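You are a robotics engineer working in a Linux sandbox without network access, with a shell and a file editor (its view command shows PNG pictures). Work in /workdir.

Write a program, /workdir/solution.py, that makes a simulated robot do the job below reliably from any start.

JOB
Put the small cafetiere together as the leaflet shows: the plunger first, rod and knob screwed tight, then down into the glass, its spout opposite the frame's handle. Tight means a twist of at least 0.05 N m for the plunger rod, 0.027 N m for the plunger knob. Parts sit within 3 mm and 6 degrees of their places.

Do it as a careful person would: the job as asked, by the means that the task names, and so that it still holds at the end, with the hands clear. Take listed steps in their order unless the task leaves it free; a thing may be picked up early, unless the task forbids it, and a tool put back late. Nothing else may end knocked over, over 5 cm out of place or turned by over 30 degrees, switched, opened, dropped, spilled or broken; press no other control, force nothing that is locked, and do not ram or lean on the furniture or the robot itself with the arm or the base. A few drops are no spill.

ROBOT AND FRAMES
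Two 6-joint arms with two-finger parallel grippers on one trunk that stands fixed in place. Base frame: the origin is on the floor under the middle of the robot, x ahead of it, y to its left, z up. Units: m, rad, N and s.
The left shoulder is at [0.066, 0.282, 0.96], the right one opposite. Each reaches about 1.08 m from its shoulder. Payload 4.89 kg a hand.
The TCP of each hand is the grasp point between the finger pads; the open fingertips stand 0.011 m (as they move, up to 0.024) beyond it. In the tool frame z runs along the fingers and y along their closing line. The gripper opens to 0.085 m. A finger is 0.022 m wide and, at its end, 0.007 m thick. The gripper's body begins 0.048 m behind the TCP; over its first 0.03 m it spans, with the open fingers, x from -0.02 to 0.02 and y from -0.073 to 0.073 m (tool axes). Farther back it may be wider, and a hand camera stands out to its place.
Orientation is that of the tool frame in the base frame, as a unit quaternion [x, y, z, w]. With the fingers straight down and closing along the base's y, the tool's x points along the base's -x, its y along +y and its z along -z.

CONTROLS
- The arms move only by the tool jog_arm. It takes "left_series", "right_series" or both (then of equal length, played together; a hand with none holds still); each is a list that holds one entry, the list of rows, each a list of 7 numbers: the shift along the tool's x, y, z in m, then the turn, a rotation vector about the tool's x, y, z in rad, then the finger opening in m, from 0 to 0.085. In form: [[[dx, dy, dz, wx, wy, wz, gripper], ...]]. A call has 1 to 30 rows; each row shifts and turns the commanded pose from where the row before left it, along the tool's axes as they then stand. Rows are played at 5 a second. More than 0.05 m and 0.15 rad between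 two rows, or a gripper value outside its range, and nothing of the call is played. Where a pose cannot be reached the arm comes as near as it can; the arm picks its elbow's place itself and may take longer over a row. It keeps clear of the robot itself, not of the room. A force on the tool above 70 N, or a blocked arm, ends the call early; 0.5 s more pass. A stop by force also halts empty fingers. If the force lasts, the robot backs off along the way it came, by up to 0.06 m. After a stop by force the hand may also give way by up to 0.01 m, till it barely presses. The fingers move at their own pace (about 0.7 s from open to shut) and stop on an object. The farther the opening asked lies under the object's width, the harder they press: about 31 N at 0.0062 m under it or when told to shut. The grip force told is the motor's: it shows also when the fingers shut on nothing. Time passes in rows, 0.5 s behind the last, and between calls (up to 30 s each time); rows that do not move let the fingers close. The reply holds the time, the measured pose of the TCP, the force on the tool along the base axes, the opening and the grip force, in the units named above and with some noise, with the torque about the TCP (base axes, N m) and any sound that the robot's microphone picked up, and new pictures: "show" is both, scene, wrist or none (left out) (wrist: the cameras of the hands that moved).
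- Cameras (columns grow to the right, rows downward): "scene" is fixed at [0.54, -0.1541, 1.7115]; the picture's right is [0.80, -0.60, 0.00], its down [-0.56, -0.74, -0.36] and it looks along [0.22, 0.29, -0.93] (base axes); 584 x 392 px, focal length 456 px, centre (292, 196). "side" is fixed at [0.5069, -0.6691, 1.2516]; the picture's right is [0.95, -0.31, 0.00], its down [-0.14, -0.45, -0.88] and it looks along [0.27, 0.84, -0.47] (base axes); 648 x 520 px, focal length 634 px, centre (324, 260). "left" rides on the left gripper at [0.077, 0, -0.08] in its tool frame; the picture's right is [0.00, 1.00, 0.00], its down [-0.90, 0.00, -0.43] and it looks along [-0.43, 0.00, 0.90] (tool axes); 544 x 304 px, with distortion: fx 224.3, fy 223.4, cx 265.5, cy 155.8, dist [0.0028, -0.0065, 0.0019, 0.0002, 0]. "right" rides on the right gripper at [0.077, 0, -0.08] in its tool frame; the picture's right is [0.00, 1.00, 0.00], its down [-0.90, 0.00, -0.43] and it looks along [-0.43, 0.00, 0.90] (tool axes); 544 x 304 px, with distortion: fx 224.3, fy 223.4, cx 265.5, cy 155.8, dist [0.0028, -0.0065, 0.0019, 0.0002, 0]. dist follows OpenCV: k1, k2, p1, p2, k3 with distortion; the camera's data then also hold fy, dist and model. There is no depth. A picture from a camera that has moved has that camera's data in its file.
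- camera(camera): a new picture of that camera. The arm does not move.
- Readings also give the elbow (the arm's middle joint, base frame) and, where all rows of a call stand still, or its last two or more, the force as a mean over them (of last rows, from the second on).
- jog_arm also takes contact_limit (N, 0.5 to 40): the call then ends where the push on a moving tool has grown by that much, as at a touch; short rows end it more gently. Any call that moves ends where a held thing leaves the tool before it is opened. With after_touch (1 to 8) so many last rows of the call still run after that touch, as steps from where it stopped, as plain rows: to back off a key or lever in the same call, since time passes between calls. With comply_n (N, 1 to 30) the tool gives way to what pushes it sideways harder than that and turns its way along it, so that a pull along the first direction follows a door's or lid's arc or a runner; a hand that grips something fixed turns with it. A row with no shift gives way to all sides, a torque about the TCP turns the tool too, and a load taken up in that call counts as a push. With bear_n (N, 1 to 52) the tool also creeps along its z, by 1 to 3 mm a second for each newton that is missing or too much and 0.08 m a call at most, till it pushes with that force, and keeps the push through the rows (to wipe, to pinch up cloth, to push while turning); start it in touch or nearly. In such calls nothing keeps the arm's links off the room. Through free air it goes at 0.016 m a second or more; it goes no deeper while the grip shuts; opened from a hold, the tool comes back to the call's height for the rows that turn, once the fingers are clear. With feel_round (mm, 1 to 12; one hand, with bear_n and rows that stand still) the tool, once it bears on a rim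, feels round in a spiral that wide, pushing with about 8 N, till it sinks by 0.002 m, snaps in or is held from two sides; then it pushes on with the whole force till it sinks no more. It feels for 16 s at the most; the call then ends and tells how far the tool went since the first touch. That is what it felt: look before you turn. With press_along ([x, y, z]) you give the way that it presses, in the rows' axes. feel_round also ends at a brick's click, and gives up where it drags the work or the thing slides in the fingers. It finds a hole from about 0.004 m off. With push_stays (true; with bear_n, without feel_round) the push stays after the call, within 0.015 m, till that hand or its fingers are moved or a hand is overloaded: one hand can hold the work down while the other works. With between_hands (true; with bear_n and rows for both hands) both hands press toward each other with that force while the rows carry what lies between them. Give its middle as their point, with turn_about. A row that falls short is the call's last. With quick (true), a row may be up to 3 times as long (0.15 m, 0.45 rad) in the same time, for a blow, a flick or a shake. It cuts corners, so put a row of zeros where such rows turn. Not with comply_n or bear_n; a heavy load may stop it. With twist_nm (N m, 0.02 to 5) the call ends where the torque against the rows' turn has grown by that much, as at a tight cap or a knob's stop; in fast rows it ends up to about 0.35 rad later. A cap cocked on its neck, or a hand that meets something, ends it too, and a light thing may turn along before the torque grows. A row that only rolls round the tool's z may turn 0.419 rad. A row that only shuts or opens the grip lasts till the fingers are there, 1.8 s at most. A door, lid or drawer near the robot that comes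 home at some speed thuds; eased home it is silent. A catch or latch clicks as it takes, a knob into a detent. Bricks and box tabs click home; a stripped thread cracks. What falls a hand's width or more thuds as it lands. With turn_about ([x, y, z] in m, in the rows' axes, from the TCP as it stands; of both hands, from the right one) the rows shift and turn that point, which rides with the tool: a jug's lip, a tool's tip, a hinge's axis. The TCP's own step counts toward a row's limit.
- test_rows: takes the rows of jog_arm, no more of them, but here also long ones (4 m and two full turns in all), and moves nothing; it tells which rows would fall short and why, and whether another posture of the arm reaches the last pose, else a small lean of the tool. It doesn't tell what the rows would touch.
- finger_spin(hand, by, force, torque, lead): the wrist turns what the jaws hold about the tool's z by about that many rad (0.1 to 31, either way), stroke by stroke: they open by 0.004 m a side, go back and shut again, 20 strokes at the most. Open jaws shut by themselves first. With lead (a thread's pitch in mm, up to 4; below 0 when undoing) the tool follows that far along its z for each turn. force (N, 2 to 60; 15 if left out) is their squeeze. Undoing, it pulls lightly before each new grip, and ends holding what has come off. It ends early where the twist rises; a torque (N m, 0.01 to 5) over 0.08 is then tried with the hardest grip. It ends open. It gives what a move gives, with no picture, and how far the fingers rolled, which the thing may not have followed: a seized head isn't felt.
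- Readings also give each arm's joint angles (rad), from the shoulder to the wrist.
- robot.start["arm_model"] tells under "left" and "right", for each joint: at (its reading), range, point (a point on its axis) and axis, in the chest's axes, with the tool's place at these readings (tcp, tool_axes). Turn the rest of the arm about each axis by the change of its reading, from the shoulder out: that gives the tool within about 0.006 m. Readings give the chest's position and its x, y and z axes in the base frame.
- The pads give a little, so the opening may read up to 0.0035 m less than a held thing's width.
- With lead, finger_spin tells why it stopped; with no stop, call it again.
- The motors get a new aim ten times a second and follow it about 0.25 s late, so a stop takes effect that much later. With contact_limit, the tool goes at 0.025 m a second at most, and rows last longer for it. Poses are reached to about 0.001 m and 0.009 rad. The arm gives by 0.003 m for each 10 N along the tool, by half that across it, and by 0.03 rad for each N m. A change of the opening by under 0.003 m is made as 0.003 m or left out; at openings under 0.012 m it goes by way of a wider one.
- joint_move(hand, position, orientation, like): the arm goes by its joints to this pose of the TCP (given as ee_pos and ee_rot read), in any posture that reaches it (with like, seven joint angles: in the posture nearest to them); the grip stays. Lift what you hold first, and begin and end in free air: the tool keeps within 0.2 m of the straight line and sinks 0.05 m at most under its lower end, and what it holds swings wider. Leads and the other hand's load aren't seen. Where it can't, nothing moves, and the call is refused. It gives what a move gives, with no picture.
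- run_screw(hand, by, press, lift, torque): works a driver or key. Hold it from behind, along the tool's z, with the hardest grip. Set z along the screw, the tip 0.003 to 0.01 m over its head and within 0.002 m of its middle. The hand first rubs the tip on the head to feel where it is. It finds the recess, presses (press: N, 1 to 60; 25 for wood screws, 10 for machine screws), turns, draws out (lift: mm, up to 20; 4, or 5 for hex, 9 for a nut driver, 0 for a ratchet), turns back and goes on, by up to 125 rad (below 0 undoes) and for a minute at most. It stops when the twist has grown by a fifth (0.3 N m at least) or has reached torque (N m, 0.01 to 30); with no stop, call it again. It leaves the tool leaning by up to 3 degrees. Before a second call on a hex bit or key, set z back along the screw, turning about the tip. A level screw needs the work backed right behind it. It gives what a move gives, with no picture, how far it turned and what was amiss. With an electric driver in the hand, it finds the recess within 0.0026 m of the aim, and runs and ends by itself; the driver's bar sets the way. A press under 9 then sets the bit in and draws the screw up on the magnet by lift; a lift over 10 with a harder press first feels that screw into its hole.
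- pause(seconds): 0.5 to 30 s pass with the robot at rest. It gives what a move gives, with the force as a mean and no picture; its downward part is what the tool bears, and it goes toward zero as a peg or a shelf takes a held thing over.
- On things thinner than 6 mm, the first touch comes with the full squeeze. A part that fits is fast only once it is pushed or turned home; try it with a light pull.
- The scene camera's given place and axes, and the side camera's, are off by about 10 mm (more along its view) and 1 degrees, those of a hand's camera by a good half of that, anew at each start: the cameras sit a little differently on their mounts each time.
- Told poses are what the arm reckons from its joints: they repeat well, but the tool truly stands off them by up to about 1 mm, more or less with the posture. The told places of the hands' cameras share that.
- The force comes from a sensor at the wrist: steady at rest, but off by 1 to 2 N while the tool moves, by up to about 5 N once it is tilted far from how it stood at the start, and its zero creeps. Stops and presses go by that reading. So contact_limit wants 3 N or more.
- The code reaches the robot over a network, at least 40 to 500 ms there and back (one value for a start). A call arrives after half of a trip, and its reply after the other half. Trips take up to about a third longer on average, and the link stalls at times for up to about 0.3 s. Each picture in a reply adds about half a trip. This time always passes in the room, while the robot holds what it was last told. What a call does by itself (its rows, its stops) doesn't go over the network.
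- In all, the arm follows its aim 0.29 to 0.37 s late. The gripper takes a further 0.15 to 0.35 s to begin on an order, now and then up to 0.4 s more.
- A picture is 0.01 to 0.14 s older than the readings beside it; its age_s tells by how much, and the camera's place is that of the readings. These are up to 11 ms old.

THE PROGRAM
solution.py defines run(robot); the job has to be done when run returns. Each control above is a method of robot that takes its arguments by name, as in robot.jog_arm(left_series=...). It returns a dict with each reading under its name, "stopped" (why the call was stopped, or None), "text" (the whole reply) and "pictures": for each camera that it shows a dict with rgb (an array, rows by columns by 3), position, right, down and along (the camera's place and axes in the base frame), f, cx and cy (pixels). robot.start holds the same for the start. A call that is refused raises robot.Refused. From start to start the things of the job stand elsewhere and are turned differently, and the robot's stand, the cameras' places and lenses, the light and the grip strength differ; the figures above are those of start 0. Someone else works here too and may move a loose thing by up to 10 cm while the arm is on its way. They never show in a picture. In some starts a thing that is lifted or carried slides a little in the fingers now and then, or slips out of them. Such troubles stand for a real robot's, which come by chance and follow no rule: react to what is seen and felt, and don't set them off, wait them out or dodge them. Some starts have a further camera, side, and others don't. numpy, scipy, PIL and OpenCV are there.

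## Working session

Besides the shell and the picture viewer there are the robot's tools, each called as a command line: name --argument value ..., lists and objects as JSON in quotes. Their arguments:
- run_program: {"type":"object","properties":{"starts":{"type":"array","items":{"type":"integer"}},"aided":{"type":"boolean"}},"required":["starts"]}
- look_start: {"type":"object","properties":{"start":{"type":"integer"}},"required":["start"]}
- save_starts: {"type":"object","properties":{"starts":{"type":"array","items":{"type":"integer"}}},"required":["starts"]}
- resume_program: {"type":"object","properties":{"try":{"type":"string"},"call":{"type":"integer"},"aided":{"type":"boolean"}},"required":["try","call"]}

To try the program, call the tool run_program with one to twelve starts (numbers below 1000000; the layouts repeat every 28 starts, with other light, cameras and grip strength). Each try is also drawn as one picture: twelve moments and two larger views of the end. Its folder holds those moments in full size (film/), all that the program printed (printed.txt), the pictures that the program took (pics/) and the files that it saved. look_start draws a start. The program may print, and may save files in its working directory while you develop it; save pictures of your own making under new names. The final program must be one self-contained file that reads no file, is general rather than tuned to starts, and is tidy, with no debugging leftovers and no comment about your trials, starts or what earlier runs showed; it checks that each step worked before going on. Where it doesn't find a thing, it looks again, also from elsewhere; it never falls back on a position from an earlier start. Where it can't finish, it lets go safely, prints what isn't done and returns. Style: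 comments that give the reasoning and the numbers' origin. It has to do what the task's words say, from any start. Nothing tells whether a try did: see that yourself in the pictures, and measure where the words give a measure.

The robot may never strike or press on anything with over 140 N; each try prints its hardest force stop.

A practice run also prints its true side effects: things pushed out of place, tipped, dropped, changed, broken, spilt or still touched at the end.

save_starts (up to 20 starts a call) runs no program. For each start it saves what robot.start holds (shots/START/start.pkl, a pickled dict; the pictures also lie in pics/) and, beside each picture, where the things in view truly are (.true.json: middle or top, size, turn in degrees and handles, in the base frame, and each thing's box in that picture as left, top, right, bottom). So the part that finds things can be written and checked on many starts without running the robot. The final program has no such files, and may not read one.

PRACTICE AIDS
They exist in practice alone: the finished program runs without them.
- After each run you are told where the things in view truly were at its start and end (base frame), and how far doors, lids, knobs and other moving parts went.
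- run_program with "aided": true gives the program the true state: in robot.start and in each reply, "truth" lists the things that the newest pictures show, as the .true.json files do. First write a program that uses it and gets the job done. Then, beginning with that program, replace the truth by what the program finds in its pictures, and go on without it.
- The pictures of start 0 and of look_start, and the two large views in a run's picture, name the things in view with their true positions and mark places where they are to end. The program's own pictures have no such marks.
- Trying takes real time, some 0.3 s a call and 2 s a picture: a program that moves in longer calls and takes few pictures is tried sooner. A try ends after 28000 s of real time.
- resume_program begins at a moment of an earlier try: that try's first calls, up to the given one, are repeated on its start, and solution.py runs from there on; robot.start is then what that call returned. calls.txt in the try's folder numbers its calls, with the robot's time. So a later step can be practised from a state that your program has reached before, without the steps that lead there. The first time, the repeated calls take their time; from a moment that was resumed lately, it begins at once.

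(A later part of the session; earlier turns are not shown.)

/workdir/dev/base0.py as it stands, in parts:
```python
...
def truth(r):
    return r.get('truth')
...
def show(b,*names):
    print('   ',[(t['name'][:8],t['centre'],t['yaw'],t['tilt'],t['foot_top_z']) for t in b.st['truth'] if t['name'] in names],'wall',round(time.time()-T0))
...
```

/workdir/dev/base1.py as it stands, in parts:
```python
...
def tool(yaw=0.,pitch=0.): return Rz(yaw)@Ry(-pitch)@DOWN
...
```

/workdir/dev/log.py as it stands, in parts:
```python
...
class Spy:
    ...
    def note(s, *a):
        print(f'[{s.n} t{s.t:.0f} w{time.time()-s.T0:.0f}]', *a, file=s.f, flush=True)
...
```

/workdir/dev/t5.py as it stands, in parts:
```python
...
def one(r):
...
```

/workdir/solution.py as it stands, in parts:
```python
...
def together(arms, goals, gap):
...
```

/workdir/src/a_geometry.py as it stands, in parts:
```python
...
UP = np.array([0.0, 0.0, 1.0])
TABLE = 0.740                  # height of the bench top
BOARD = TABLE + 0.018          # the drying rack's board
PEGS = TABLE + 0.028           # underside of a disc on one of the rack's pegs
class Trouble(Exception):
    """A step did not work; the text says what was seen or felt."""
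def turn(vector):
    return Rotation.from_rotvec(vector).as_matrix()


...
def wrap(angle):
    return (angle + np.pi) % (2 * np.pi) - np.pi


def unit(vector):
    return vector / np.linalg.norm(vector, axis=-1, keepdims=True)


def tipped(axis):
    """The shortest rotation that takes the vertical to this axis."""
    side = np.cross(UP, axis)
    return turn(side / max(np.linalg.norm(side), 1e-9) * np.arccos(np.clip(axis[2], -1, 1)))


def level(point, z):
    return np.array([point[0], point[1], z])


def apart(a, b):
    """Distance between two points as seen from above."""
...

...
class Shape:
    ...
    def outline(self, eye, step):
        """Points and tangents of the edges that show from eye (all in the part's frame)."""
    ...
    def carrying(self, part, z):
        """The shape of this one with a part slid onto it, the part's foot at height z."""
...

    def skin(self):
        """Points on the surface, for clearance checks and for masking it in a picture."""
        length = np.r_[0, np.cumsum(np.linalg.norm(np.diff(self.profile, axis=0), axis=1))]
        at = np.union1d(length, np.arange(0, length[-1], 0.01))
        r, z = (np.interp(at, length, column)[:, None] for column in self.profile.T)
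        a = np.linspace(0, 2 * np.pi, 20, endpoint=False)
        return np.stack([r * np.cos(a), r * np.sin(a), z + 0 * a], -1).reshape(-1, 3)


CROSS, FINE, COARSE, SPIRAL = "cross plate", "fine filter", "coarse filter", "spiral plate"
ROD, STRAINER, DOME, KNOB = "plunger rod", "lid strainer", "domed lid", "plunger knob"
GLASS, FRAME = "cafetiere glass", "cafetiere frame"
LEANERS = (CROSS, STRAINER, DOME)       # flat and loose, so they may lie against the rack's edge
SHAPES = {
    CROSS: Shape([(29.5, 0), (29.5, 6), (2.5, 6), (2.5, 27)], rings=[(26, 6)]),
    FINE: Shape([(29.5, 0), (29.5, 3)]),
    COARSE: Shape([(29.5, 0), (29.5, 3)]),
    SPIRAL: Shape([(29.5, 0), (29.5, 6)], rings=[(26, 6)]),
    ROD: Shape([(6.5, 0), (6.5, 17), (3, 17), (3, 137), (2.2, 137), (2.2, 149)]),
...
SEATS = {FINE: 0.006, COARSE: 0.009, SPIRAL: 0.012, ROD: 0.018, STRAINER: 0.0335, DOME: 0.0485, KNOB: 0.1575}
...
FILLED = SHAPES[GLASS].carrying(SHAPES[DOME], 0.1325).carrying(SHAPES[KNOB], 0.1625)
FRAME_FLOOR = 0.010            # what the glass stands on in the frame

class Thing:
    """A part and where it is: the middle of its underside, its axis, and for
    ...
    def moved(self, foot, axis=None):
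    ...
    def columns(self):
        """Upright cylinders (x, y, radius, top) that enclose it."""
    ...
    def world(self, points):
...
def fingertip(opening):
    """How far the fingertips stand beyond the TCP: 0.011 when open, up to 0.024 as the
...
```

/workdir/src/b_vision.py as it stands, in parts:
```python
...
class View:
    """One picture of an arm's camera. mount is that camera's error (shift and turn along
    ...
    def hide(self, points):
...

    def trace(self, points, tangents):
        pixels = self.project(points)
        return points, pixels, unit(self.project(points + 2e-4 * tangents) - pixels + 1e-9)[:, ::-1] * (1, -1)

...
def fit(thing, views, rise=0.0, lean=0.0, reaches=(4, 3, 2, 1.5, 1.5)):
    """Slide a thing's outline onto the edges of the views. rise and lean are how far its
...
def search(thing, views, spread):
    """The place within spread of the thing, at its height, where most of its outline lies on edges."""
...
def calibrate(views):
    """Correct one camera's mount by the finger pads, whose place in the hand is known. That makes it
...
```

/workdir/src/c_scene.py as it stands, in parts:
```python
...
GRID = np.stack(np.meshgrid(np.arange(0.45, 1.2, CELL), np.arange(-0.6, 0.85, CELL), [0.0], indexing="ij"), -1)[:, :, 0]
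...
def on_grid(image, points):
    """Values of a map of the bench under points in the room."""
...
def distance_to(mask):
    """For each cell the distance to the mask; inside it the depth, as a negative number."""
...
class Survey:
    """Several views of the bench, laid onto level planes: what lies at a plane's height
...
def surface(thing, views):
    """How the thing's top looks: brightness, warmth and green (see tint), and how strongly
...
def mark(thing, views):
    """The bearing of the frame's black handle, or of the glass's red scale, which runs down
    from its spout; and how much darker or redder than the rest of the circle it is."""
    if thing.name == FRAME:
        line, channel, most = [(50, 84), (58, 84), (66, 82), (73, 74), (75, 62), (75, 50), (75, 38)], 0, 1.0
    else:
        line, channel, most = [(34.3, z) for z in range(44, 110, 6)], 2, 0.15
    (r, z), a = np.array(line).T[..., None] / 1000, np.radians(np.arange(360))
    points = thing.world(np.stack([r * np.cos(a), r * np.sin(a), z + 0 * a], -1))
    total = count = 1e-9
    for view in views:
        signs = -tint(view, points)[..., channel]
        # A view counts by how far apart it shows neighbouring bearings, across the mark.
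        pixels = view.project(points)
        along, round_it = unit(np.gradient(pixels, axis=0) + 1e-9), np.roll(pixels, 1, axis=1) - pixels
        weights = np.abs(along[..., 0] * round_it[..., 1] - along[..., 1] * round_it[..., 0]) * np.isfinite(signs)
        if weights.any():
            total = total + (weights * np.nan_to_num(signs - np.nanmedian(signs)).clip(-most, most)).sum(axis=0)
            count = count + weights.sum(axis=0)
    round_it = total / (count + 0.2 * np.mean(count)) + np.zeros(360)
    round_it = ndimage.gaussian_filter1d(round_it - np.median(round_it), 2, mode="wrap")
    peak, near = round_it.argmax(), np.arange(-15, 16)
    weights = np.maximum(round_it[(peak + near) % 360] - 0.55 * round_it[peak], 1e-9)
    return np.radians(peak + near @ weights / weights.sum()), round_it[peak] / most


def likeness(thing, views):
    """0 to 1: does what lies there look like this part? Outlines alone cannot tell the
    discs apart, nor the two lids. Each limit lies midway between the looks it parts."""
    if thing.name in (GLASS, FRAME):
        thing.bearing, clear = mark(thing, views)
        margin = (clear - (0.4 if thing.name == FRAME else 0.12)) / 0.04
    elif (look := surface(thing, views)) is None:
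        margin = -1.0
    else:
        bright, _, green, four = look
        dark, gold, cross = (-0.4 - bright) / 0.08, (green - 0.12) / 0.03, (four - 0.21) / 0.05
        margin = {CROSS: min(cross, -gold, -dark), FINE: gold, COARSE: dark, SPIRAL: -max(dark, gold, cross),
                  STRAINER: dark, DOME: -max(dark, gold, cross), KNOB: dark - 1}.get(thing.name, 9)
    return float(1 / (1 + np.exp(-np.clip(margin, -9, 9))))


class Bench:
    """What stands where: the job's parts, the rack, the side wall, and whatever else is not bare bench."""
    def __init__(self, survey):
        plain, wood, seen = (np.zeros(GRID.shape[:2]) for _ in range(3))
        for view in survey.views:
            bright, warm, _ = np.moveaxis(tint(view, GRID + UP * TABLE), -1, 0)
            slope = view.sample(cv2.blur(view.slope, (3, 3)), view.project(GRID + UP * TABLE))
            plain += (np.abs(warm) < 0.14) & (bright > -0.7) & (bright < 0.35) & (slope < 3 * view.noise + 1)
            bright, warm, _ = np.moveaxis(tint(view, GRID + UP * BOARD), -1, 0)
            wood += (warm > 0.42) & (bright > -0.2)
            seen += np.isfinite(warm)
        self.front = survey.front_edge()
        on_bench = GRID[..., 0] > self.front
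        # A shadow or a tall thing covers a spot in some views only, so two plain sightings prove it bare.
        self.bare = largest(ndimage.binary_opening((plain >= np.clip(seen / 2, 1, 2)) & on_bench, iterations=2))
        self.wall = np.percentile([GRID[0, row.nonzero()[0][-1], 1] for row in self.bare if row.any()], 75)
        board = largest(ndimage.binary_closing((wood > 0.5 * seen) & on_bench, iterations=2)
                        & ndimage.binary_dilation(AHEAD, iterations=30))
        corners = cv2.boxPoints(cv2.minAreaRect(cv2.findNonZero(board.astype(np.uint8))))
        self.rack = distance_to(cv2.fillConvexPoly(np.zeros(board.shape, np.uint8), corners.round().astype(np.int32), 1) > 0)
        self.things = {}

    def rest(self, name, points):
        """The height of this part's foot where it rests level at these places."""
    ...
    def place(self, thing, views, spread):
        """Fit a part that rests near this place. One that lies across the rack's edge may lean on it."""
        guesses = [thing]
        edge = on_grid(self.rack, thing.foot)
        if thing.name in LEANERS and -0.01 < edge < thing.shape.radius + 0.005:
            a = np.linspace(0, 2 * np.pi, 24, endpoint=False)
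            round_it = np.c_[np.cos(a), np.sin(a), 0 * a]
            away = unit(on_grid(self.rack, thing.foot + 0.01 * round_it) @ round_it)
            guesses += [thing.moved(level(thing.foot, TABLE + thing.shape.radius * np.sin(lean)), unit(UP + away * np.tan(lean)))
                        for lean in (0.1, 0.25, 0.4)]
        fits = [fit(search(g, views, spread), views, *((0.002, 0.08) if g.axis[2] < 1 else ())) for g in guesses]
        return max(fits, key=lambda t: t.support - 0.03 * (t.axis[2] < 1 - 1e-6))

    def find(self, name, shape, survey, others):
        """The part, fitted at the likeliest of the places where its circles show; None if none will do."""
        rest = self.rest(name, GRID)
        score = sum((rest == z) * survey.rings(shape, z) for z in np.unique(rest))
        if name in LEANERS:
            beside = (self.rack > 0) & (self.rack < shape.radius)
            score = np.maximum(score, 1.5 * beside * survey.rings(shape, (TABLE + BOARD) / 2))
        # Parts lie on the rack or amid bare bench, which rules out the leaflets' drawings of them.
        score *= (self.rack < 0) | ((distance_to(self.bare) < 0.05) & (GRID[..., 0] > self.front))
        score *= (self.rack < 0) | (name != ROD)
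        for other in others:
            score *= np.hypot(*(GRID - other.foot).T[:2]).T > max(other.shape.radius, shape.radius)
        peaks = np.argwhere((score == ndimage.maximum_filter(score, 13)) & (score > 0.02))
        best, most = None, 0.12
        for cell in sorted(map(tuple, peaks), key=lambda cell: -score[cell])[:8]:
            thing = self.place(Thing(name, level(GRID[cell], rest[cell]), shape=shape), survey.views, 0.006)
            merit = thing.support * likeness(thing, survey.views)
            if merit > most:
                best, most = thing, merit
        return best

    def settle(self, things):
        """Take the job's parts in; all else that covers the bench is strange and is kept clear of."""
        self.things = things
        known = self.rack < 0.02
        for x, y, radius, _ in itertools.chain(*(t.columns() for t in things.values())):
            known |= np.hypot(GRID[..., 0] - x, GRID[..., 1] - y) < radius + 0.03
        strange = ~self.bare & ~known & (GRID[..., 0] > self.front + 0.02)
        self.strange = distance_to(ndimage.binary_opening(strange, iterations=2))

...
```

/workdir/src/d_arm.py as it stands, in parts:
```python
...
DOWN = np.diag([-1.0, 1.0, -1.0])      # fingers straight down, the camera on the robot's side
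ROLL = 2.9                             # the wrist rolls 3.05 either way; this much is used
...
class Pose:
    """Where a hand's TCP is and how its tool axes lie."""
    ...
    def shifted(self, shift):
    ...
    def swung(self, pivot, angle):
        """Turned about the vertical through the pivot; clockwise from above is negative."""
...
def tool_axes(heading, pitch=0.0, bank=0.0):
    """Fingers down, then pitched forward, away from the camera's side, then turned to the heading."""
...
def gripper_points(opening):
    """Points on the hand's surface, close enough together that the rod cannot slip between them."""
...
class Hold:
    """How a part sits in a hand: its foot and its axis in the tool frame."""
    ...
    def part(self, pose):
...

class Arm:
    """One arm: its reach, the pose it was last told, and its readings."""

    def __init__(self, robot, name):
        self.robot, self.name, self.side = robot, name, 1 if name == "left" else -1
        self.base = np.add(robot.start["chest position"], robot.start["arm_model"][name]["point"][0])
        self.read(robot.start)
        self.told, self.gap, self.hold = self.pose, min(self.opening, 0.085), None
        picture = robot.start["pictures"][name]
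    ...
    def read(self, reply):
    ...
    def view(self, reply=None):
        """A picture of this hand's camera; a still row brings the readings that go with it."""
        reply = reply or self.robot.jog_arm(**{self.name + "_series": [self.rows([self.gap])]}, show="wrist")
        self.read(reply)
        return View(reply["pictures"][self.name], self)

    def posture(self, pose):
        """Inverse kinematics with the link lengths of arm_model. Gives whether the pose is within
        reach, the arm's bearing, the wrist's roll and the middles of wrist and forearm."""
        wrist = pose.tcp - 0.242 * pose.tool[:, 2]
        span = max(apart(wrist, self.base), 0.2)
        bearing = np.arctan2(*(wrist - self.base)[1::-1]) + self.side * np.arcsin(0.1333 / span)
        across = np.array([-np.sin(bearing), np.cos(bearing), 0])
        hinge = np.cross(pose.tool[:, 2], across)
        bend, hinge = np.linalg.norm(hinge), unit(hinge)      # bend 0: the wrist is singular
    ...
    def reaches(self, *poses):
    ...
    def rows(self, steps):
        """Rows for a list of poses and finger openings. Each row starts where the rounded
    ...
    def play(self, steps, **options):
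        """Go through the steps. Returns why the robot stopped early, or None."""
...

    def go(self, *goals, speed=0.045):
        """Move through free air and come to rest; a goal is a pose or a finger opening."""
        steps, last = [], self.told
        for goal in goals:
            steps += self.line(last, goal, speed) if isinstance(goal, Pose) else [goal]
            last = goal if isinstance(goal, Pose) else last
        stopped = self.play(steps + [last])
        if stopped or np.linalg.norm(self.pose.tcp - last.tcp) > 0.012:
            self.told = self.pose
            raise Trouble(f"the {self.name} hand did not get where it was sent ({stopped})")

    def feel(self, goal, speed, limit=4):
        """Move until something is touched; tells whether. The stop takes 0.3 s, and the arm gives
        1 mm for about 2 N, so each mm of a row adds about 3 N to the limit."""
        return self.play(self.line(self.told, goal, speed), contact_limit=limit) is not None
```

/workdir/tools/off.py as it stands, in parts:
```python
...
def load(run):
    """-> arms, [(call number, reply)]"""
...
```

```bash
cd /workdir
python - <<'E'
p='src/c_scene.py'; s=open(p).read()
s=s.replace("best, most = None, 0.12","best, most = None, 0.2")
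s=s.replace("        self.things = {}\n\n    def rest","        self.things, self.pegs, self.strange = {}, [], None\n\n    def rest")
i=s.index('    def settle(self')
s=s[:i]+'''    def columns(self, ignore=()):
        return [c for name, thing in self.things.items() if name not in ignore for c in thing.columns()] + self.pegs

    def mark_strange(self):
        """All that covers the bench and is no part of the job is strange, and is kept clear of."""
        known = self.rack < 0.02
        for x, y, radius, top in self.columns():
            known |= np.hypot(GRID[..., 0] - x, GRID[..., 1] - y) < radius + 0.025 + 0.3 * (top - TABLE)
        strange = ~self.bare & ~known & (GRID[..., 0] > self.front + 0.03)
        self.strange = distance_to(ndimage.binary_opening(strange, iterations=3))

    def clearance(self, points, ignore=()):
        """How far the nearest obstacle is from each point. Heights are known better
        than places, so the room above a thing counts double, that above the rack threefold."""
        z = points[:, 2]
        strange = on_grid(self.strange, points)
        # A strange thing is taken to be 0.05 high at its edge and to rise twice as fast as it
        # widens, up to 0.28: that covers the mill's parts and the leaning leaflets.
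        room = np.maximum(strange, (z - TABLE - np.minimum(0.05 - 2 * np.minimum(strange, 0), 0.28)) / 2)
        room = np.minimum(room, self.wall - points[:, 1])
        room = np.minimum(room, np.maximum(on_grid(self.rack, points), 3 * (z - BOARD)))
        room = np.minimum(room, np.where(z < TABLE, z - TABLE, np.inf))
        for x, y, radius, top in self.columns(ignore):
            room = np.minimum(room, np.maximum(np.hypot(points[:, 0] - x, points[:, 1] - y) - radius, 2 * (z - top)))
        return room
'''
s=s.replace('''    if thing.name in (GLASS, FRAME):
        thing.bearing''','''    if thing.name in (GLASS, FRAME):
        thing.bearing''').replace('''    elif (look := surface(thing, views)) is None:''','''    elif thing.shape is not SHAPES[thing.name]:
        margin = 9.0                       # the part-built plunger has no one look
    elif (look := surface(thing, views)) is None:''')
s=s.replace('''    def find(self, name, shape, survey, others):
        """The part, fitted at the likeliest of the places where its circles show; None if none will do."""''','''    def find(self, name, shape, survey, others, near=None):
        """The part, fitted at the likeliest of the places where its circles show; None if none will do."""''')
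s=s.replace("        for other in others:\n","        if near is not None:\n            score *= np.hypot(*(GRID - near).T[:2]).T < 0.15\n        for other in others:\n")
s=s.replace("if thing.name in LEANERS and -0.01","if thing.name in LEANERS and thing.shape is SHAPES[thing.name] and -0.01")
open(p,'w').write(s)

p='src/d_arm.py'; s=open(p).read()
i=s.index('    def skin(self):'); j=s.index('class Arm:')
s=s[:i]+'''    def skin(self):
        """The part's surface in the tool frame."""
        return self.foot + self.thing.shape.skin() @ (DOWN @ tipped(DOWN @ self.axis)).T


'''+s[j:]
i=s.index('    def go(self, *goals')
s=s[:i]+'''    def go(self, *goals, speed=0.045):
        """Move through free air and come to rest; a goal is a pose or a finger opening.
        A still row at each goal keeps the lagging arm from cutting the corner."""
        steps, last = [], self.told
        for goal in goals:
            steps += self.line(last, goal, speed) + [goal] if isinstance(goal, Pose) else [goal]
            last = goal if isinstance(goal, Pose) else last
        stopped = self.play(steps)
        if stopped or np.linalg.norm(self.pose.tcp - last.tcp) > 0.012:
            self.told = self.pose
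            raise Trouble(f"the {self.name} hand did not get where it was sent ({stopped})")

    def settle(self, goal, speed=0.02):
        """Go there, and take out the tracking error that the readings then show."""
        self.go(goal, speed=speed)
        if np.linalg.norm(goal.tcp - self.pose.tcp) > 0.0003:
            self.go(self.told.shifted(goal.tcp - self.pose.tcp))

    def lower(self, depth, speed=0.0015, limit=3.5):
        """Go down by this much, or until something is touched; tells whether. The stop takes 0.3 s,
        and the arm gives 1 mm for about 2 N, so each mm of a row adds about 3 N to the limit."""
        goal = self.told.shifted(-UP * depth)
        touched = self.play(self.line(self.told, goal, speed), contact_limit=limit) is not None
        if touched:
            self.told = Pose(level(goal.tcp, self.pose.tcp[2]), goal.tool)
        return touched

    def press(self, force, zero):
        """Bear down with this force; zero is the sensor's reading in free air. Arm and pads
        give 1 mm for 2 to 4 N, so steps of 1 mm for each 3.5 N missing do not overshoot."""
        for _ in range(5):
            missing = force - (self.force[2] - zero)
            if missing < 0.8:
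                break
            self.play([self.told.shifted(-UP * min(missing / 3500, 0.003)), self.gap, self.gap])

    def ease(self):
        """The pose that takes the push off again."""
        return Pose(level(self.told.tcp, self.pose.tcp[2]), self.told.tool)

    def swing(self, pivot, angle, step, **options):
        """Turn clockwise about the vertical through the pivot; tells whether the twist stopped it."""
        count = int(np.ceil(angle / step))
        spin = np.round(-angle / count * UP @ self.told.tool, 3)
        reply = self.robot.jog_arm(**{self.name + "_series": [[[0.0, 0.0, 0.0, *map(float, spin), self.gap]] * count]},
                                   turn_about=[float(v) for v in (pivot - self.told.tcp) @ self.told.tool], **options)
        self.read(reply)
        swing = turn(self.told.tool @ spin * count)
        self.told = self.pose if reply["stopped"] else Pose(pivot + swing @ (self.told.tcp - pivot), swing @ self.told.tool)
        return bool(reply["stopped"])
'''
s=s.replace('''        self.read(reply)
        return View(reply["pictures"][self.name], self)
''','''        self.read(reply)
        self.picture = reply["pictures"][self.name]
        return self.preview()

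    def preview(self):
        """The last picture as if taken now: it tells what a picture would hide."""
        view = View(self.picture, self)
        if self.hold:
            view.hide(self.pose.world(self.hold.skin()))
        return view
''')
open(p,'w').write(s)

p='src/b_vision.py'; s=open(p).read()
s=s.replace('''    def trace(self, points, tangents):''','''    def share(self, thing, shift):
        """The share of the thing's outline that would show if the hand stood elsewhere by this shift."""
        return self.outline(thing.moved(thing.foot - shift))[3]

    def trace(self, points, tangents):''')
open(p,'w').write(s)
E
cat > src/e_plan.py <<'E'


# ---------------------------------------------------------------- grips and ways

class Grip:
    """How a part is taken (mm). low: the fingers' lowest corner over its foot. width: what the
    opening then reads. wide: the opening on the way there. pitches: the leans of the hand that
    may be used, best first. deep: how far up the pads it lies, where not at their very end."""

    def __init__(self, low, width, wide, pitches, deep=0):
        self.low, self.width, self.wide, self.deep = np.array([low, width, wide, deep]) / 1000
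        self.pitches = pitches
        self.shut = max(self.width - 0.007, 0.0) if self.width > 0.03 else 0.0   # 6.2 mm under: full force

    def hold(self, thing, pitch):
        axis = UP @ tool_axes(0, pitch)
        # A pitched pad is lowest at one corner, so the part goes near that corner.
        corner = 0.0 if self.deep else 0.011 * np.sign(pitch)
        touch = np.array([np.clip(0.03 * pitch, -0.007, 0.007) * (not self.deep), 0, fingertip(self.width) - self.deep])
        low = max(self.low, TABLE + 0.0006 - thing.foot[2]) + (touch[0] - corner) * axis[0]
        return Hold(thing, touch - low * axis, axis)


DISC = Grip(-4, 58.8, 69, (0, -0.2, 0.2, -0.4, 0.4, 0.6))
GRIPS = {
    CROSS: Grip(9, 5, 22, (0, -0.3, 0.3, -0.55, 0.55, 0.7)),
    FINE: DISC, COARSE: DISC, SPIRAL: DISC,
    ROD: Grip(102, 6, 30, (0, 0.18, -0.18, 0.35)),
    # With a pitch of 0.55 the rod passes the palm, and the lid can be led all the way down.
    STRAINER: Grip(17.5, 18.7, 40, (0.55, 0.7, 0, -0.3, 0.3, -0.55)),
    DOME: Grip(15.5, 22.3, 42, (0.55, 0.7, 0, -0.3, 0.3, -0.55)),
    KNOB: Grip(3, 24, 42, (0, -0.3, 0.3, -0.55, 0.55, 0.7)),
    # From above the pads would meet the lid; from the side they take the glass under it and over the frame.
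    GLASS: Grip(103, 67, 85, (0.95, 1.15), deep=13),
}
# Grips on the standing plunger. The rod's thin shaft slips in the pads at 0.05 N m, its socket holds 0.08.
SOCKET = Grip(23, 12.7, 28, (0.68, 0.6))
BY_KNOB = Grip(161, 24, 42, (0, -0.3, 0.3, 0.55, -0.55, 0.78))
HEADINGS = np.radians(np.arange(0, 360, 15))


class Planner:
    """Chooses hands, grips and ways that are within reach and clear of everything."""

    def __init__(self, arms, bench):
        self.arms, self.bench = arms, bench

    def room(self, arm, pose, opening, ignore=(), load=None):
        """The least clearance of hand, arm and load at this pose; below zero where out of reach."""
        reached, _, _, links = arm.posture(pose)
        if not reached:
            return -1.0
        hand = gripper_points(round(opening, 3))
        # The hand's body and its camera are known only to about 6 mm; the arm's links are 0.1 thick.
        points = pose.world(hand) - UP * 0.006 * (hand[:, 2:] < -0.04)
        if load:
            points = np.vstack([points, pose.world(load.skin())])
        return min(self.bench.clearance(points, ignore).min(), self.bench.clearance(links - 0.03 * UP).min() - 0.05)

    def above(self, pose, height, load=None):
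        """The pose, raised until hand and load are over this height."""
        points = np.vstack([gripper_points(0.03), *([load.skin()] if load else [])])
        return pose.shifted(UP * max(height - pose.world(points)[:, 2].min(), 0))

    def aloft(self, pose, load=None):
        """The pose, raised over every part, so that it is safe even if one has been moved."""
        tops = [t.top for name, t in self.bench.things.items() if not load or name != load.thing.name]
        return self.above(pose, max(tops) + 0.015, load)

    def costs(self, arm, hold, grip, place, ignore, swing=0.0, load=None):
        """For each heading, how awkward it is to have the part at this place (inf: impossible).
        swing is how far the hand must be able to turn clockwise from there."""
        costs = np.full(len(HEADINGS), np.inf)
        for i, heading in enumerate(HEADINGS):
            pose = hold.pose(place.foot, heading, place.axis)
            if arm.reaches(self.aloft(pose, load).shifted(0.005 * UP)):
                room = self.room(arm, pose, grip.wide, ignore)
                if room > 0.004:
                    costs[i] = 0.03 / min(room, 0.03) + 0.1 * abs(arm.posture(pose)[2])
        turns = int(np.ceil(swing / HEADINGS[1]))
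        return np.max([np.roll(costs, k) for k in range(turns + 1)], axis=0)

    def transfer(self, thing, grip, target, onto=None, swing=0.0):
        """The best arm, hold and two headings to take the thing and bring it to the target.
        If the target has a bearing, the thing is turned as near to it as the arm allows."""
        best, least = None, np.inf
        for arm, (rank, pitch) in itertools.product(self.arms, enumerate(grip.pitches)):
            if 0.5 * rank + 2 > least:
                continue
            hold = grip.hold(thing, pitch)
            take = self.costs(arm, hold, grip, thing, [thing.name], swing if target is thing else 0, hold)
            put = take if target is thing else self.costs(arm, hold, grip, target, [thing.name, onto], swing, hold)
            change = HEADINGS - HEADINGS[:, None]
            if target is not thing and target.bearing is not None:
                miss = np.maximum(np.abs(wrap(thing.bearing + change - target.bearing)) - HEADINGS[1] / 2, 0)
                extra = 6 * (miss > 0) + 2 * miss
                put = np.max([put, np.roll(put, 1), np.roll(put, -1)], axis=0)     # room to trim the heading
            else:
                extra = 0.1 * np.abs(wrap(change))
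            total = take[:, None] + put + extra + 0.5 * rank
            i, j = np.unravel_index(total.argmin(), total.shape)
            if total[i, j] < least:
                best, least = (arm, hold, HEADINGS[i], HEADINGS[j]), total[i, j]
        if best is None:
            raise Trouble(f"no hand can get at the {thing.name}")
        return best

    def route(self, arm, goal):
        """Poses that lead the hand straight up, across over all the parts, and down to the goal."""
        start, end = (self.aloft(pose, arm.hold) for pose in (arm.told, goal))
        while not arm.reaches(start) and start.tcp[2] > arm.told.tcp[2]:
            start = start.shifted(-0.005 * UP)
        ways = [[start, end]]
        for back in (0.1, 0.2):            # nearer to the robot there is room to turn the hand
            ways.append([start, *(p.shifted(back * unit(level(arm.base - p.tcp, 0) * (1, 1, 0)) + 0.01 * UP)
                                  for p in (start, end)), end])
        ignore = [arm.hold.thing.name] if arm.hold else []
        for way in ways:
            poses = [p for a, b in zip(way, way[1:]) for p in arm.line(a, b)]
            if all(self.room(arm, pose, max(arm.gap, 0.04), ignore, arm.hold) > 0.004 for pose in poses):
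                return [p for p, before in zip([*way, goal], [arm.told, *way])
                        if np.linalg.norm(p.tcp - before.tcp) + np.abs(p.tool - before.tool).sum() > 1e-3]
        raise Trouble(f"the {arm.name} hand has no clear way")

    def viewpoint(self, arm, pose, thing):
        """The pose near this one, and as high, from which the camera sees most of the thing."""
        view = arm.preview()
        seen = thing.moved(view.tcp + view.tool @ ((thing.foot - pose.tcp) @ pose.tool), view.tool @ (thing.axis @ pose.tool))
        ahead = unit(np.cross(pose.tool[:, 1], UP))
        shifts = [a * ahead + b * np.cross(UP, ahead) for a in np.arange(-0.12, 0.061, 0.03) for b in (0, -0.05, 0.05, -0.1, 0.1)]
        merits = [view.share(seen, view.tool @ (shift @ pose.tool)) - 3 * np.linalg.norm(shift) for shift in shifts]
        ignore = [arm.hold.thing.name] if arm.hold else []
        for i in np.argsort(merits)[::-1]:
            ends = [pose.shifted(shifts[i]), self.aloft(pose.shifted(shifts[i]), arm.hold)]
            if all(self.room(arm, p, arm.gap, ignore, arm.hold) > 0.012 for p in [*ends, pose.shifted(shifts[i] / 2)]):
                return ends[0]
        return pose

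    def free_spot(self, thing):
        """A place for the thing with room all round, where both hands can work on it."""
        spots = GRID[::4, ::4].reshape(-1, 3) + UP * TABLE
        spots = np.vstack([level(thing.foot, TABLE), spots[(spots[:, 0] < 0.95) & (np.abs(spots[:, 1]) < 0.4)]])
        near, far = np.sort([np.hypot(*(spots - arm.base).T[:2]) for arm in self.arms], axis=0)
        low, high = (self.bench.clearance(spots + UP * z, [thing.name]) for z in (0.001, 0.07))
        # An upright hand reaches 0.87 from its shoulder's axis at the knob's height, a pitched one 0.97.
        merit = (np.minimum(low, 0.08) + 0.5 * np.minimum(high, 0.14) - 0.4 * np.maximum(far - 0.86, 0)
                 - (low < 0.05) - (near > 0.86) - (far > 0.96) - (spots[:, 0] < self.bench.front + 0.055))
        merit[0] += 0.025 * (thing.foot[2] < TABLE + 0.001)         # leaving it where it is saves a move
        return spots[merit.argmax()]
E
cat > src/f_job.py <<'E'


# ---------------------------------------------------------------- the job

# Survey stops: the left hand, the right hand, the opening. The pads hide another part of the picture at each.
SURVEY = [((0.70, 0.35), (0.70, -0.02), 0.085), ((0.70, 0.15), (0.70, -0.25), 0.06),
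          ((0.85, 0.15), (0.85, -0.25), 0.02), ((0.85, 0.35), (0.81, -0.02), 0.04)]
# Offsets (mm) to try when a part lands on its post instead of over it; the holes have about 1 mm of play.
PECKS = [(0, 0)] + [(r * np.cos(a), r * np.sin(a)) for r, n in ((1.1, 6), (2.2, 10)) for a in 2 * np.pi * np.arange(n) / n]
MOUTHS = {STRAINER: 0.014, DOME: 0.010}        # the lids are hollow: their holes begin this far up


class Job:
    def __init__(self, robot):
        self.robot = robot
        self.arms = [Arm(robot, "left"), Arm(robot, "right")]
        self.bench = self.planner = self.back = None
        self.fitted = []                   # the parts on the cross plate, in their order
        self.plunged = False

    @property
    def things(self):
        return self.bench.things

    def shape(self, name):
        """A part's shape with all that has been put on it or into it."""
        if name == CROSS:
            return functools.reduce(lambda stack, part: stack.carrying(SHAPES[part], SEATS[part]), self.fitted, SHAPES[CROSS])
        return FILLED if name == GLASS and self.plunged else SHAPES[name]

    # ------------------------------------------------------------ looking

    def tour(self, nudge):
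        """Pictures of the whole bench from both hands, which go round it side by side."""
        views = [[], []]
        for *spots, gap in SURVEY:
            goals = [Pose([x + nudge, y - nudge, 1.0], DOWN) for x, y in spots]
            lines = [arm.line(arm.told, goal) for arm, goal in zip(self.arms, goals)]
            count = max(5, *map(len, lines)) + 2
            for first in range(0, count, 30):
                series = {}
                for arm, line in zip(self.arms, lines):
                    arm.gap = gap
                    series[arm.name + "_series"] = [arm.rows((line + line[-1:] * count)[first:min(first + 30, count)])]
                reply = self.robot.jog_arm(**series, show="wrist")
            for arm, own in zip(self.arms, views):
                own.append(arm.view(reply))
                arm.told = arm.pose if reply["stopped"] else arm.told
        return views

    def survey(self):
        """Find every part that is still loose; look again from other places while one is missing."""
        for arm in self.arms if self.bench else ():
            self.park(arm)
        for nudge in (0, -0.04, -0.08):
            left, right = self.tour(nudge)
            survey = None
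            if not self.bench:
                calibrate(left), calibrate(right)
                survey = Survey(left + right)
                self.bench = Bench(survey)
                self.planner = Planner(self.arms, self.bench)
            survey = survey or Survey(left + right)
            # The plainest parts are looked for first, which leaves fewer places for the faint ones.
            names = [n for n in (FINE, COARSE, FRAME, KNOB, STRAINER, CROSS, SPIRAL, ROD, DOME, GLASS)
                     if n not in self.fitted and not (n == CROSS and self.plunged)]
            found = {}
            for name in sorted(names, key=lambda n: not (n == CROSS and self.fitted)):
                near = self.things[name].foot if name == CROSS and self.fitted else None
                if thing := self.bench.find(name, self.shape(name), survey, found.values(), near):
                    found[name] = thing
            missing = [name for name in names if name not in found]
            self.note('survey', missing, *[f'{n}{t.foot.round(3)} {t.support:.2f}' for n, t in found.items()])  #DEV
            if not missing:
                self.bench.things = found
                if self.bench.strange is None:
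                    self.bench.mark_strange()
                return
        raise Trouble("cannot find the " + ", the ".join(missing))

    def look(self, arm, name, spread):
        """Measure a part anew from where the hand is."""
        view = arm.view()
        if arm.hold:
            self.check_hold(arm, view)
        before = self.things[name]
        thing = fit(search(before, [view], spread), [view], *((0.001, 0.04) if before.axis[2] < 1 else ()))
        self.note('look', name, 'moved', ((thing.foot - before.foot) * 1e3).round(1), 'sup', round(thing.support, 2), 'share', round(view.outline(thing)[3], 2), 'err', self.err(thing))  #DEV
        if thing.support < 0.2:
            raise Trouble(f"the {name} is not where it was")
        if name in (GLASS, FRAME):
            bearing, clear = mark(thing, [view])
            self.note('   bearing', round(np.degrees(bearing)), 'was', round(np.degrees(thing.bearing)), round(clear, 2), self.robot.truth.get(name, {}).get('yaw'))  #DEV
        self.things[name] = thing
        for other in self.things.values():  #DEV
            if other.top > TABLE + 0.06 and other is not thing and view.outline(other)[3] > 0.3:  #DEV
                self.note('      neighbour', other.name, round(view.outline(other)[3], 2), round(fit(search(other, [view], 0.004), [view]).support, 2))  #DEV
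        return thing

    def check_hold(self, arm, view):
        """Is the part still in the fingers?"""
        if arm.opening < self.width - 0.002:
            name, arm.hold = arm.hold.thing.name, None
            raise Trouble(f"the {name} slipped out of the fingers")

    # ------------------------------------------------------------ moving

    def park(self, arm):
        """Out of the other hand's way, and away from the bench."""
        rest = Pose([0.45, 0.33 * arm.side, 1.08], DOWN)
        if np.linalg.norm(arm.told.tcp - rest.tcp) > 0.02:
            arm.go(*self.planner.route(arm, rest))

    def visit(self, arm, name, pose_at, gap=None):
        """Bring the hand close over a part, looking at it first from aloft, then from near.
        pose_at gives the hand's working pose for the part as it was last seen."""
        self.park(next(other for other in self.arms if other is not arm))
        if gap is not None:
            arm.gap = gap
        thing = self.things[name]
        arm.go(*self.planner.route(arm, self.planner.viewpoint(arm, self.planner.aloft(pose_at(thing), arm.hold), thing)))
        thing = self.look(arm, name, 0.02)
        over = self.planner.above(pose_at(thing), thing.top + 0.02, arm.hold)
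        near = self.planner.viewpoint(arm, over, thing)
        arm.go(Pose(level(near.tcp, max(near.tcp[2], arm.told.tcp[2])), near.tool), near)
        return self.look(arm, name, 0.003)

    def grasp(self, arm, hold, heading, grip):
        """Look at the part, go down round it and shut the fingers. Returns the force sensor's zero there."""
        name = hold.thing.name
        thing = self.visit(arm, name, lambda t: hold.pose(t.foot, heading, t.axis), grip.wide)
        pose = hold.pose(thing.foot, heading, thing.axis)
        arm.go(Pose(level(pose.tcp, arm.told.tcp[2]), pose.tool), speed=0.03)
        arm.settle(pose)
        zero = arm.force[2]
        arm.go(grip.shut)
        if abs(arm.opening - grip.width) > 0.0035:
            width = arm.opening
            arm.go(grip.wide)
            raise Trouble(f"the fingers shut to {width:.4f} m at the {name}, which is {grip.width:.4f} m wide")
        self.width = arm.opening
        return zero

    def take(self, name, grip, target, onto=None, swing=0.0):
        """Pick a part up so that it can be brought to the target. Returns the arm and its heading there."""
        arm, hold, heading, there = self.planner.transfer(self.things[name], grip, target, onto, swing)
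        self.note('take', name, arm.name, 'pitch', round(np.arcsin(-hold.axis[0]), 2), np.degrees([heading, there]).round())  #DEV
        self.grasp(arm, hold, heading, grip)
        hold.thing = self.things[name]
        arm.hold, self.back = hold, (arm.told, grip.wide, heading)
        self.check_hold(arm, arm.view())
        self.note('held err', self.err(hold.part(arm.pose)))  #DEV
        arm.go(arm.told.shifted(0.02 * UP), speed=0.01)
        if abs(hold.thing.foot[2] - PEGS) < 0.002:
            self.bench.pegs.append((*hold.thing.foot[:2], 0.006, PEGS + 0.015))
        return arm, there

    def release(self, arm, gap):
        """Open the fingers where they are; gives the part as it was left."""
        part, arm.hold = arm.hold.part(arm.pose), None
        arm.go(arm.ease(), gap)
        return part

    def let_go(self):
        """Put down what a hand still holds, where it was picked up, and open the fingers."""
        for arm in self.arms:
            if arm.hold and arm.opening > self.width - 0.002:
                pose, gap, _ = self.back
                arm.go(*self.planner.route(arm, pose.shifted(0.025 * UP)))
                arm.lower(0.025, speed=0.003)
                self.release(arm, gap)
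            arm.hold = None
            if arm.gap < arm.opening + 0.003 < 0.08:
                arm.go(arm.ease(), min(arm.opening + 0.012, 0.085))

    def offer(self, arm, heading, onto, mouth):
        """Bring the held part over another one. Returns where its foot is when the two first meet."""
        def meeting(base):
            return level(base.foot, base.top - mouth)

        base = self.visit(arm, onto, lambda t: arm.hold.pose(meeting(t), heading))
        pose = arm.hold.pose(meeting(base), heading)
        arm.go(Pose(level(pose.tcp, arm.told.tcp[2]), pose.tool), speed=0.03)
        return meeting(base)

    def peck(self, arm, heading, meeting, depth, spacing=0.001):
        """Feel the held part down by depth past the meeting point, trying round it while it lands on top.
        If it has slid in the fingers, a spot that is clearly deeper than another counts as well."""
        sunk = {}
        for offset in [*PECKS, None]:
            if sunk and max(sunk.values()) > min(sunk.values()) + 0.6 * depth or offset is None:
                offset = max(sunk, key=sunk.get)
            aim = meeting + spacing * np.array([*offset, 0])
            if sunk:
                arm.go(arm.told.shifted(UP * (aim[2] + 0.003 - arm.hold.part(arm.told).foot[2])), speed=0.02)
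            arm.settle(arm.hold.pose(aim + UP * (0.003 - min([0, *sunk.values()])), heading))
            touched = arm.lower(arm.hold.part(arm.pose).foot[2] - aim[2] + depth + 0.002 * (depth < 0.005))
            sunk[offset] = aim[2] - arm.hold.part(arm.pose).foot[2]
            self.note('peck', np.round(offset, 1), 'sunk', round(sunk[offset] * 1e3, 1), touched, 'err', self.err(arm.hold.part(arm.pose)))  #DEV
            if sunk[offset] > min(depth - 0.0017, min(sunk.values()) + 0.6 * depth):
                return touched
        raise Trouble(f"the {arm.hold.thing.name} does not go on")

    def add(self, name):
        """Book a part as being on the cross plate."""
        self.fitted.append(name)
        del self.things[name]
        self.things[CROSS].shape = self.shape(CROSS)

    # ------------------------------------------------------------ the steps

    def place_cross(self):
        """The plunger is built on the cross plate, so that must lie where the hands can work."""
        spot = self.planner.free_spot(self.things[CROSS])
        self.note('spot', spot)  #DEV
        if apart(spot, self.things[CROSS].foot) < 0.02 and self.things[CROSS].foot[2] < TABLE + 0.001:
            return
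        arm, heading = self.take(CROSS, GRIPS[CROSS], Thing(CROSS, spot))
        arm.go(*self.planner.route(arm, arm.hold.pose(spot + 0.008 * UP, heading)))
        arm.lower(0.009)
        self.release(arm, GRIPS[CROSS].wide)
        self.things[CROSS] = Thing(CROSS, spot)
        arm.go(arm.told.shifted(0.04 * UP))
        self.look(arm, CROSS, 0.006)

    def slide_on(self, name):
        """Put a disc on the stud, or a lid on the rod."""
        stack, grip = self.things[CROSS], GRIPS[name]
        seat = stack.foot[2] + SEATS[name]
        arm, heading = self.take(name, grip, Thing(name, level(stack.foot, seat + 0.005)), CROSS)
        meeting = self.offer(arm, heading, CROSS, MOUTHS.get(name, 0))
        if grip is DISC:
            # The fingertips stand 4 mm under a disc, so it is let go 5 mm over its seat.
            self.peck(arm, heading, meeting, meeting[2] - seat - 0.005)
        else:
            self.peck(arm, heading, meeting, 0.02)             # past the shoulder under the rod's thread
            # Where the rod would meet the palm, the lid is let go with 55 mm of it through the hub.
            lowest = seat + 0.002 if arm.hold.axis[0] < -0.5 else stack.top - 0.055 - SHAPES[name].height
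            arm.lower(arm.hold.part(arm.pose).foot[2] - lowest, speed=0.005)
        self.release(arm, grip.wide)
        self.add(name)
        self.inspect(arm, CROSS)

    def inspect(self, arm, name):
        """Draw the open hand up and see that the part stands as it should."""
        thing = self.things[name]
        over = self.planner.above(arm.told, thing.top + 0.03)
        arm.go(over, self.planner.viewpoint(arm, over, thing), speed=0.03)
        return self.look(arm, name, 0.006)

    def start_thread(self, name):
        """Set the rod on the stud or the knob on the rod, and give it a first turn so that it stands."""
        stack, grip = self.things[CROSS], GRIPS[name]
        arm, heading = self.take(name, grip, Thing(name, level(stack.foot, stack.top - 0.004)), CROSS, swing=1.0)
        meeting = self.offer(arm, heading, CROSS, 0)
        zero = arm.force[2]
        self.peck(arm, heading, meeting, 0.0042)               # the thread begins 4.2 mm inside either part
        arm.press(6, zero)
        arm.swing(arm.hold.part(arm.told).foot, 1.0, 0.1)
        self.release(arm, grip.wide)
        self.add(name)
        self.inspect(arm, CROSS)

    def run_down(self, name):
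        """Spin the rod or the knob down its thread, stroke by stroke, till it seats."""
        stack, grip = self.things[CROSS], GRIPS[name]
        upright = Grip(1000 * (SEATS[name] + grip.low) + 5, 1000 * grip.width, 1000 * grip.wide, (0,))
        hold = upright.hold(stack, 0)
        arm = min(self.arms, key=lambda a: apart(a.base, stack.foot) + 0.1 * (apart(a.told.tcp, stack.foot) > 0.2))
        if not arm.reaches(self.planner.aloft(hold.pose(stack.foot, 0))):
            arm = min(self.arms, key=lambda a: apart(a.base, stack.foot))
        zero = self.grasp(arm, hold, arm.posture(hold.pose(stack.foot, 0))[1] + 1.0, upright)
        turned, slack = 0.0, grip.width + 0.008
        # The thread is 5 mm long at a pitch of 0.8 mm, which makes 40 rad. A light push keeps the plate
        # from turning along; the twist rises to 0.035 N m only once the part has seated.
        while True:
            roll = arm.posture(arm.told)[2]
            pushed = arm.told.shifted(-0.004 * UP)
            stroke = np.linspace(0, ROLL - roll, 1 + int(np.ceil((ROLL - roll) / 0.41)))
            stopped = arm.play([pushed.swung(pushed.tcp, -a) for a in stroke], twist_nm=0.035)
            turned += arm.posture(arm.told)[2] - roll
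            self.note('stroke', round(turned, 1), bool(stopped), 'z', arm.pose.tcp[2], self.robot.truth.get(name, {}).get('centre'))  #DEV
            eased, roll = Pose(level(pushed.tcp, arm.pose.tcp[2]), arm.told.tool), arm.posture(arm.told)[2]
            done = turned > 52 or stopped and turned > 20
            back = np.linspace(0, roll + ROLL * (not done), 2 + int(abs(roll + ROLL * (not done)) / 0.41))
            arm.play([eased, slack, *(eased.swung(eased.tcp, a) for a in back[1:]), *([] if done else [0.0])])
            if done:
                break
            if stopped:
                turned += 2                    # so a thread that binds cannot keep this going
        if name == KNOB:
            arm.go(0.0)
            self.tighten(arm, zero, arm.told.tcp, 0.045, name)
        arm.go(arm.ease(), grip.wide)
        self.inspect(arm, CROSS)

    def tighten(self, arm, zero, pivot, twist, name):
        """Turn slowly until the wrist feels this twist, then a little on. The push holds the plate on the
        bench, by about 0.008 N m for each N; beyond that it slips, so no thread can be stripped."""
        for force in (9.5, 12):
            arm.press(force, zero)
            if arm.swing(pivot, 0.5 if name == ROD else 1.2, 0.05, twist_nm=twist):
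                arm.press(force, zero)                         # a stop takes the push off
                arm.swing(pivot, 0.3, 0.06)
                self.note('tight', name, force)  #DEV
                return
        raise Trouble(f"the {name} turns without getting tight")

    def tighten_rod(self):
        stack = self.things[CROSS]
        arm, hold, heading, _ = self.planner.transfer(stack, SOCKET, stack, swing=1.3)
        zero = self.grasp(arm, hold, heading, SOCKET)
        self.tighten(arm, zero, hold.part(arm.told).foot, 0.06, ROD)
        arm.go(arm.ease(), SOCKET.wide)
        self.inspect(arm, CROSS)

    def plunge(self):
        """Carry the plunger by its knob and lower it to the glass's floor; the lids stay behind on the rim."""
        glass = self.things[GLASS]
        arm, heading = self.take(CROSS, BY_KNOB, Thing(CROSS, glass.foot + GLASS_FLOOR * UP), GLASS)
        meeting = self.offer(arm, heading, GLASS, 0)
        self.peck(arm, heading, meeting, 0.012, spacing=0.0015)
        floor = self.things[GLASS].foot[2] + GLASS_FLOOR
        arm.lower(arm.hold.part(arm.pose).foot[2] - floor - 0.006, speed=0.005, limit=6)
        arm.lower(arm.hold.part(arm.pose).foot[2] - floor + 0.002)
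        if arm.hold.part(arm.pose).foot[2] > floor + 0.008:
            raise Trouble("the plunger sticks in the glass")
        self.release(arm, BY_KNOB.wide)
        del self.things[CROSS]
        self.plunged = True
        self.things[GLASS].shape = FILLED
        self.inspect(arm, GLASS)

    def frame_glass(self):
        """Set the glass into the frame. Where the arm cannot turn it far enough
        in one go, it takes a new grip there and turns it on."""
        for _ in range(5):
            glass, frame, grip = self.things[GLASS], self.things[FRAME], GRIPS[GLASS]
            seat = frame.foot + FRAME_FLOOR * UP
            miss = wrap(frame.bearing + np.pi - glass.bearing)
            inside = apart(glass.foot, seat) < 0.01
            self.note('glass miss', np.degrees(miss), inside)  #DEV
            if inside and abs(miss) < np.radians(3):
                return
            arm, heading = self.take(GLASS, grip, Thing(GLASS, seat, bearing=frame.bearing + np.pi), None)
            rest = wrap(self.back[2] + wrap(frame.bearing + np.pi - self.things[GLASS].bearing) - heading)
            heading += np.clip(rest, -HEADINGS[1], HEADINGS[1])
            if inside:
                arm.swing(arm.hold.part(arm.told).foot, 0, 1) if False else None
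                pivot = arm.hold.part(arm.told).foot
                change = arm.posture(arm.told)[2] - arm.posture(arm.hold.pose(pivot, heading))[2]
                change += wrap(heading - self.back[2] - change)
                arm.play([arm.told.swung(pivot, a) for a in np.linspace(0, change, 2 + int(abs(change) / 0.1))[1:]] + [arm.gap])
            else:
                self.peck(arm, heading, self.offer(arm, heading, FRAME, 0), 0.012, spacing=0.0012)
                arm.lower(arm.hold.part(arm.pose).foot[2] - seat[2] - 0.008, speed=0.005, limit=6)
            arm.lower(arm.hold.part(arm.pose).foot[2] - seat[2] + 0.004)
            self.note('seated at', arm.hold.part(arm.pose).foot)  #DEV
            if arm.hold.part(arm.pose).foot[2] > seat[2] + 0.008:
                raise Trouble("the glass sticks in the frame")
            turned = heading - self.back[2]
            glass = self.release(arm, grip.wide)
            self.things[GLASS] = Thing(GLASS, level(glass.foot, seat[2]), bearing=glass.bearing + turned, shape=FILLED)
            self.inspect(arm, GLASS)
        raise Trouble("the spout does not come opposite the handle")

    def steps(self):
        def step(text, action, *args):
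            return text, functools.partial(action, *args)

        return [step("lay the cross plate out", self.place_cross),
                *(step(f"put the {name} on", self.slide_on, name) for name in (FINE, COARSE, SPIRAL)),
                step("set the rod on", self.start_thread, ROD), step("screw the rod down", self.run_down, ROD),
                step("tighten the rod", self.tighten_rod),
                *(step(f"put the {name} on", self.slide_on, name) for name in (STRAINER, DOME)),
                step("set the knob on", self.start_thread, KNOB), step("screw the knob tight", self.run_down, KNOB),
                step("lower the plunger into the glass", self.plunge),
                step("set the glass into the frame, spout opposite the handle", self.frame_glass)]

    def work(self):
        """Go through the steps. After any trouble put down, look at everything afresh and try
        that step again. Returns the steps that are not done."""
        steps, failures, fresh = self.steps(), 0, False
        while steps and failures < 4:
            try:
                if not fresh:
                    self.let_go()
                    self.survey()
                fresh, state = True, (len(self.fitted), self.plunged)
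                self.note('STEP', steps[0][0])  #DEV
                steps[0][1]()
                steps, failures = steps[1:], 0
            except (Trouble, self.robot.Refused) as trouble:
                print(f"Could not {steps[0][0]}: {trouble}.")
                self.note('TROUBLE', trouble)  #DEV
                if fresh and state != (len(self.fitted), self.plunged):
                    steps = steps[1:]
                failures, fresh = failures + 1, False
        return [text for text, _ in steps]


def run(robot):
    job = Job(robot)
    left = job.work()
    try:
        job.let_go()
        for arm in job.arms if job.bench and job.things else ():
            job.park(arm)
    except (Trouble, robot.Refused) as trouble:
        print(f"Could not draw the hands back: {trouble}.")
    print("Not done: " + "; ".join(left) + "." if left else "The cafetiere is together.")
E
python - <<'E'
p='/workdir/src/a_geometry.py'; s=open(p).read()
s=s.replace("FRAME_FLOOR = 0.010 ","GLASS_FLOOR = 0.005            # what the plunger stands on in the glass\nFRAME_FLOOR = 0.010 ")
open(p,'w').write(s)
E
cat >> dev/log.py <<'E'
def _err(self, t):
    T = self.robot.truth.get(t.name)
    if not T: return None
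    c = np.array(T['centre'][:2], float)
    if t.name == FRAME: c -= 0.023 * np.array([np.cos(np.radians(T['yaw'])), np.sin(np.radians(T['yaw']))])
    return (np.r_[t.foot[:2] - c, t.foot[2] - T['foot_top_z'][0]] * 1e3).round(1)
Job.err = _err
Job.note = lambda self, *a: self.robot.note(*a)
_run = run
def run(robot):
    spy = Spy(robot)
    try: _run(spy)
    except Exception:
        spy.note(traceback.format_exc()); print('CRASH', traceback.format_exc().splitlines()[-1])
E
cat > tools/build.py <<'E'
import glob,sys
mode=sys.argv[1] if len(sys.argv)>1 else 'dev'
s=''.join(open(f).read() for f in sorted(glob.glob('/workdir/src/[a-y]_*.py')))
if mode=='final': s=''.join(l for l in s.splitlines(True) if not l.rstrip().endswith('#DEV'))
else: s+=open('/workdir/dev/log.py').read()+''.join(open(f).read() for f in sys.argv[2:])
open('/workdir/solution.py','w').write(s); compile(s,'solution.py','exec'); print(mode,s.count('\n'),'lines')
E
python tools/build.py
```

```text
dev 1438 lines
```

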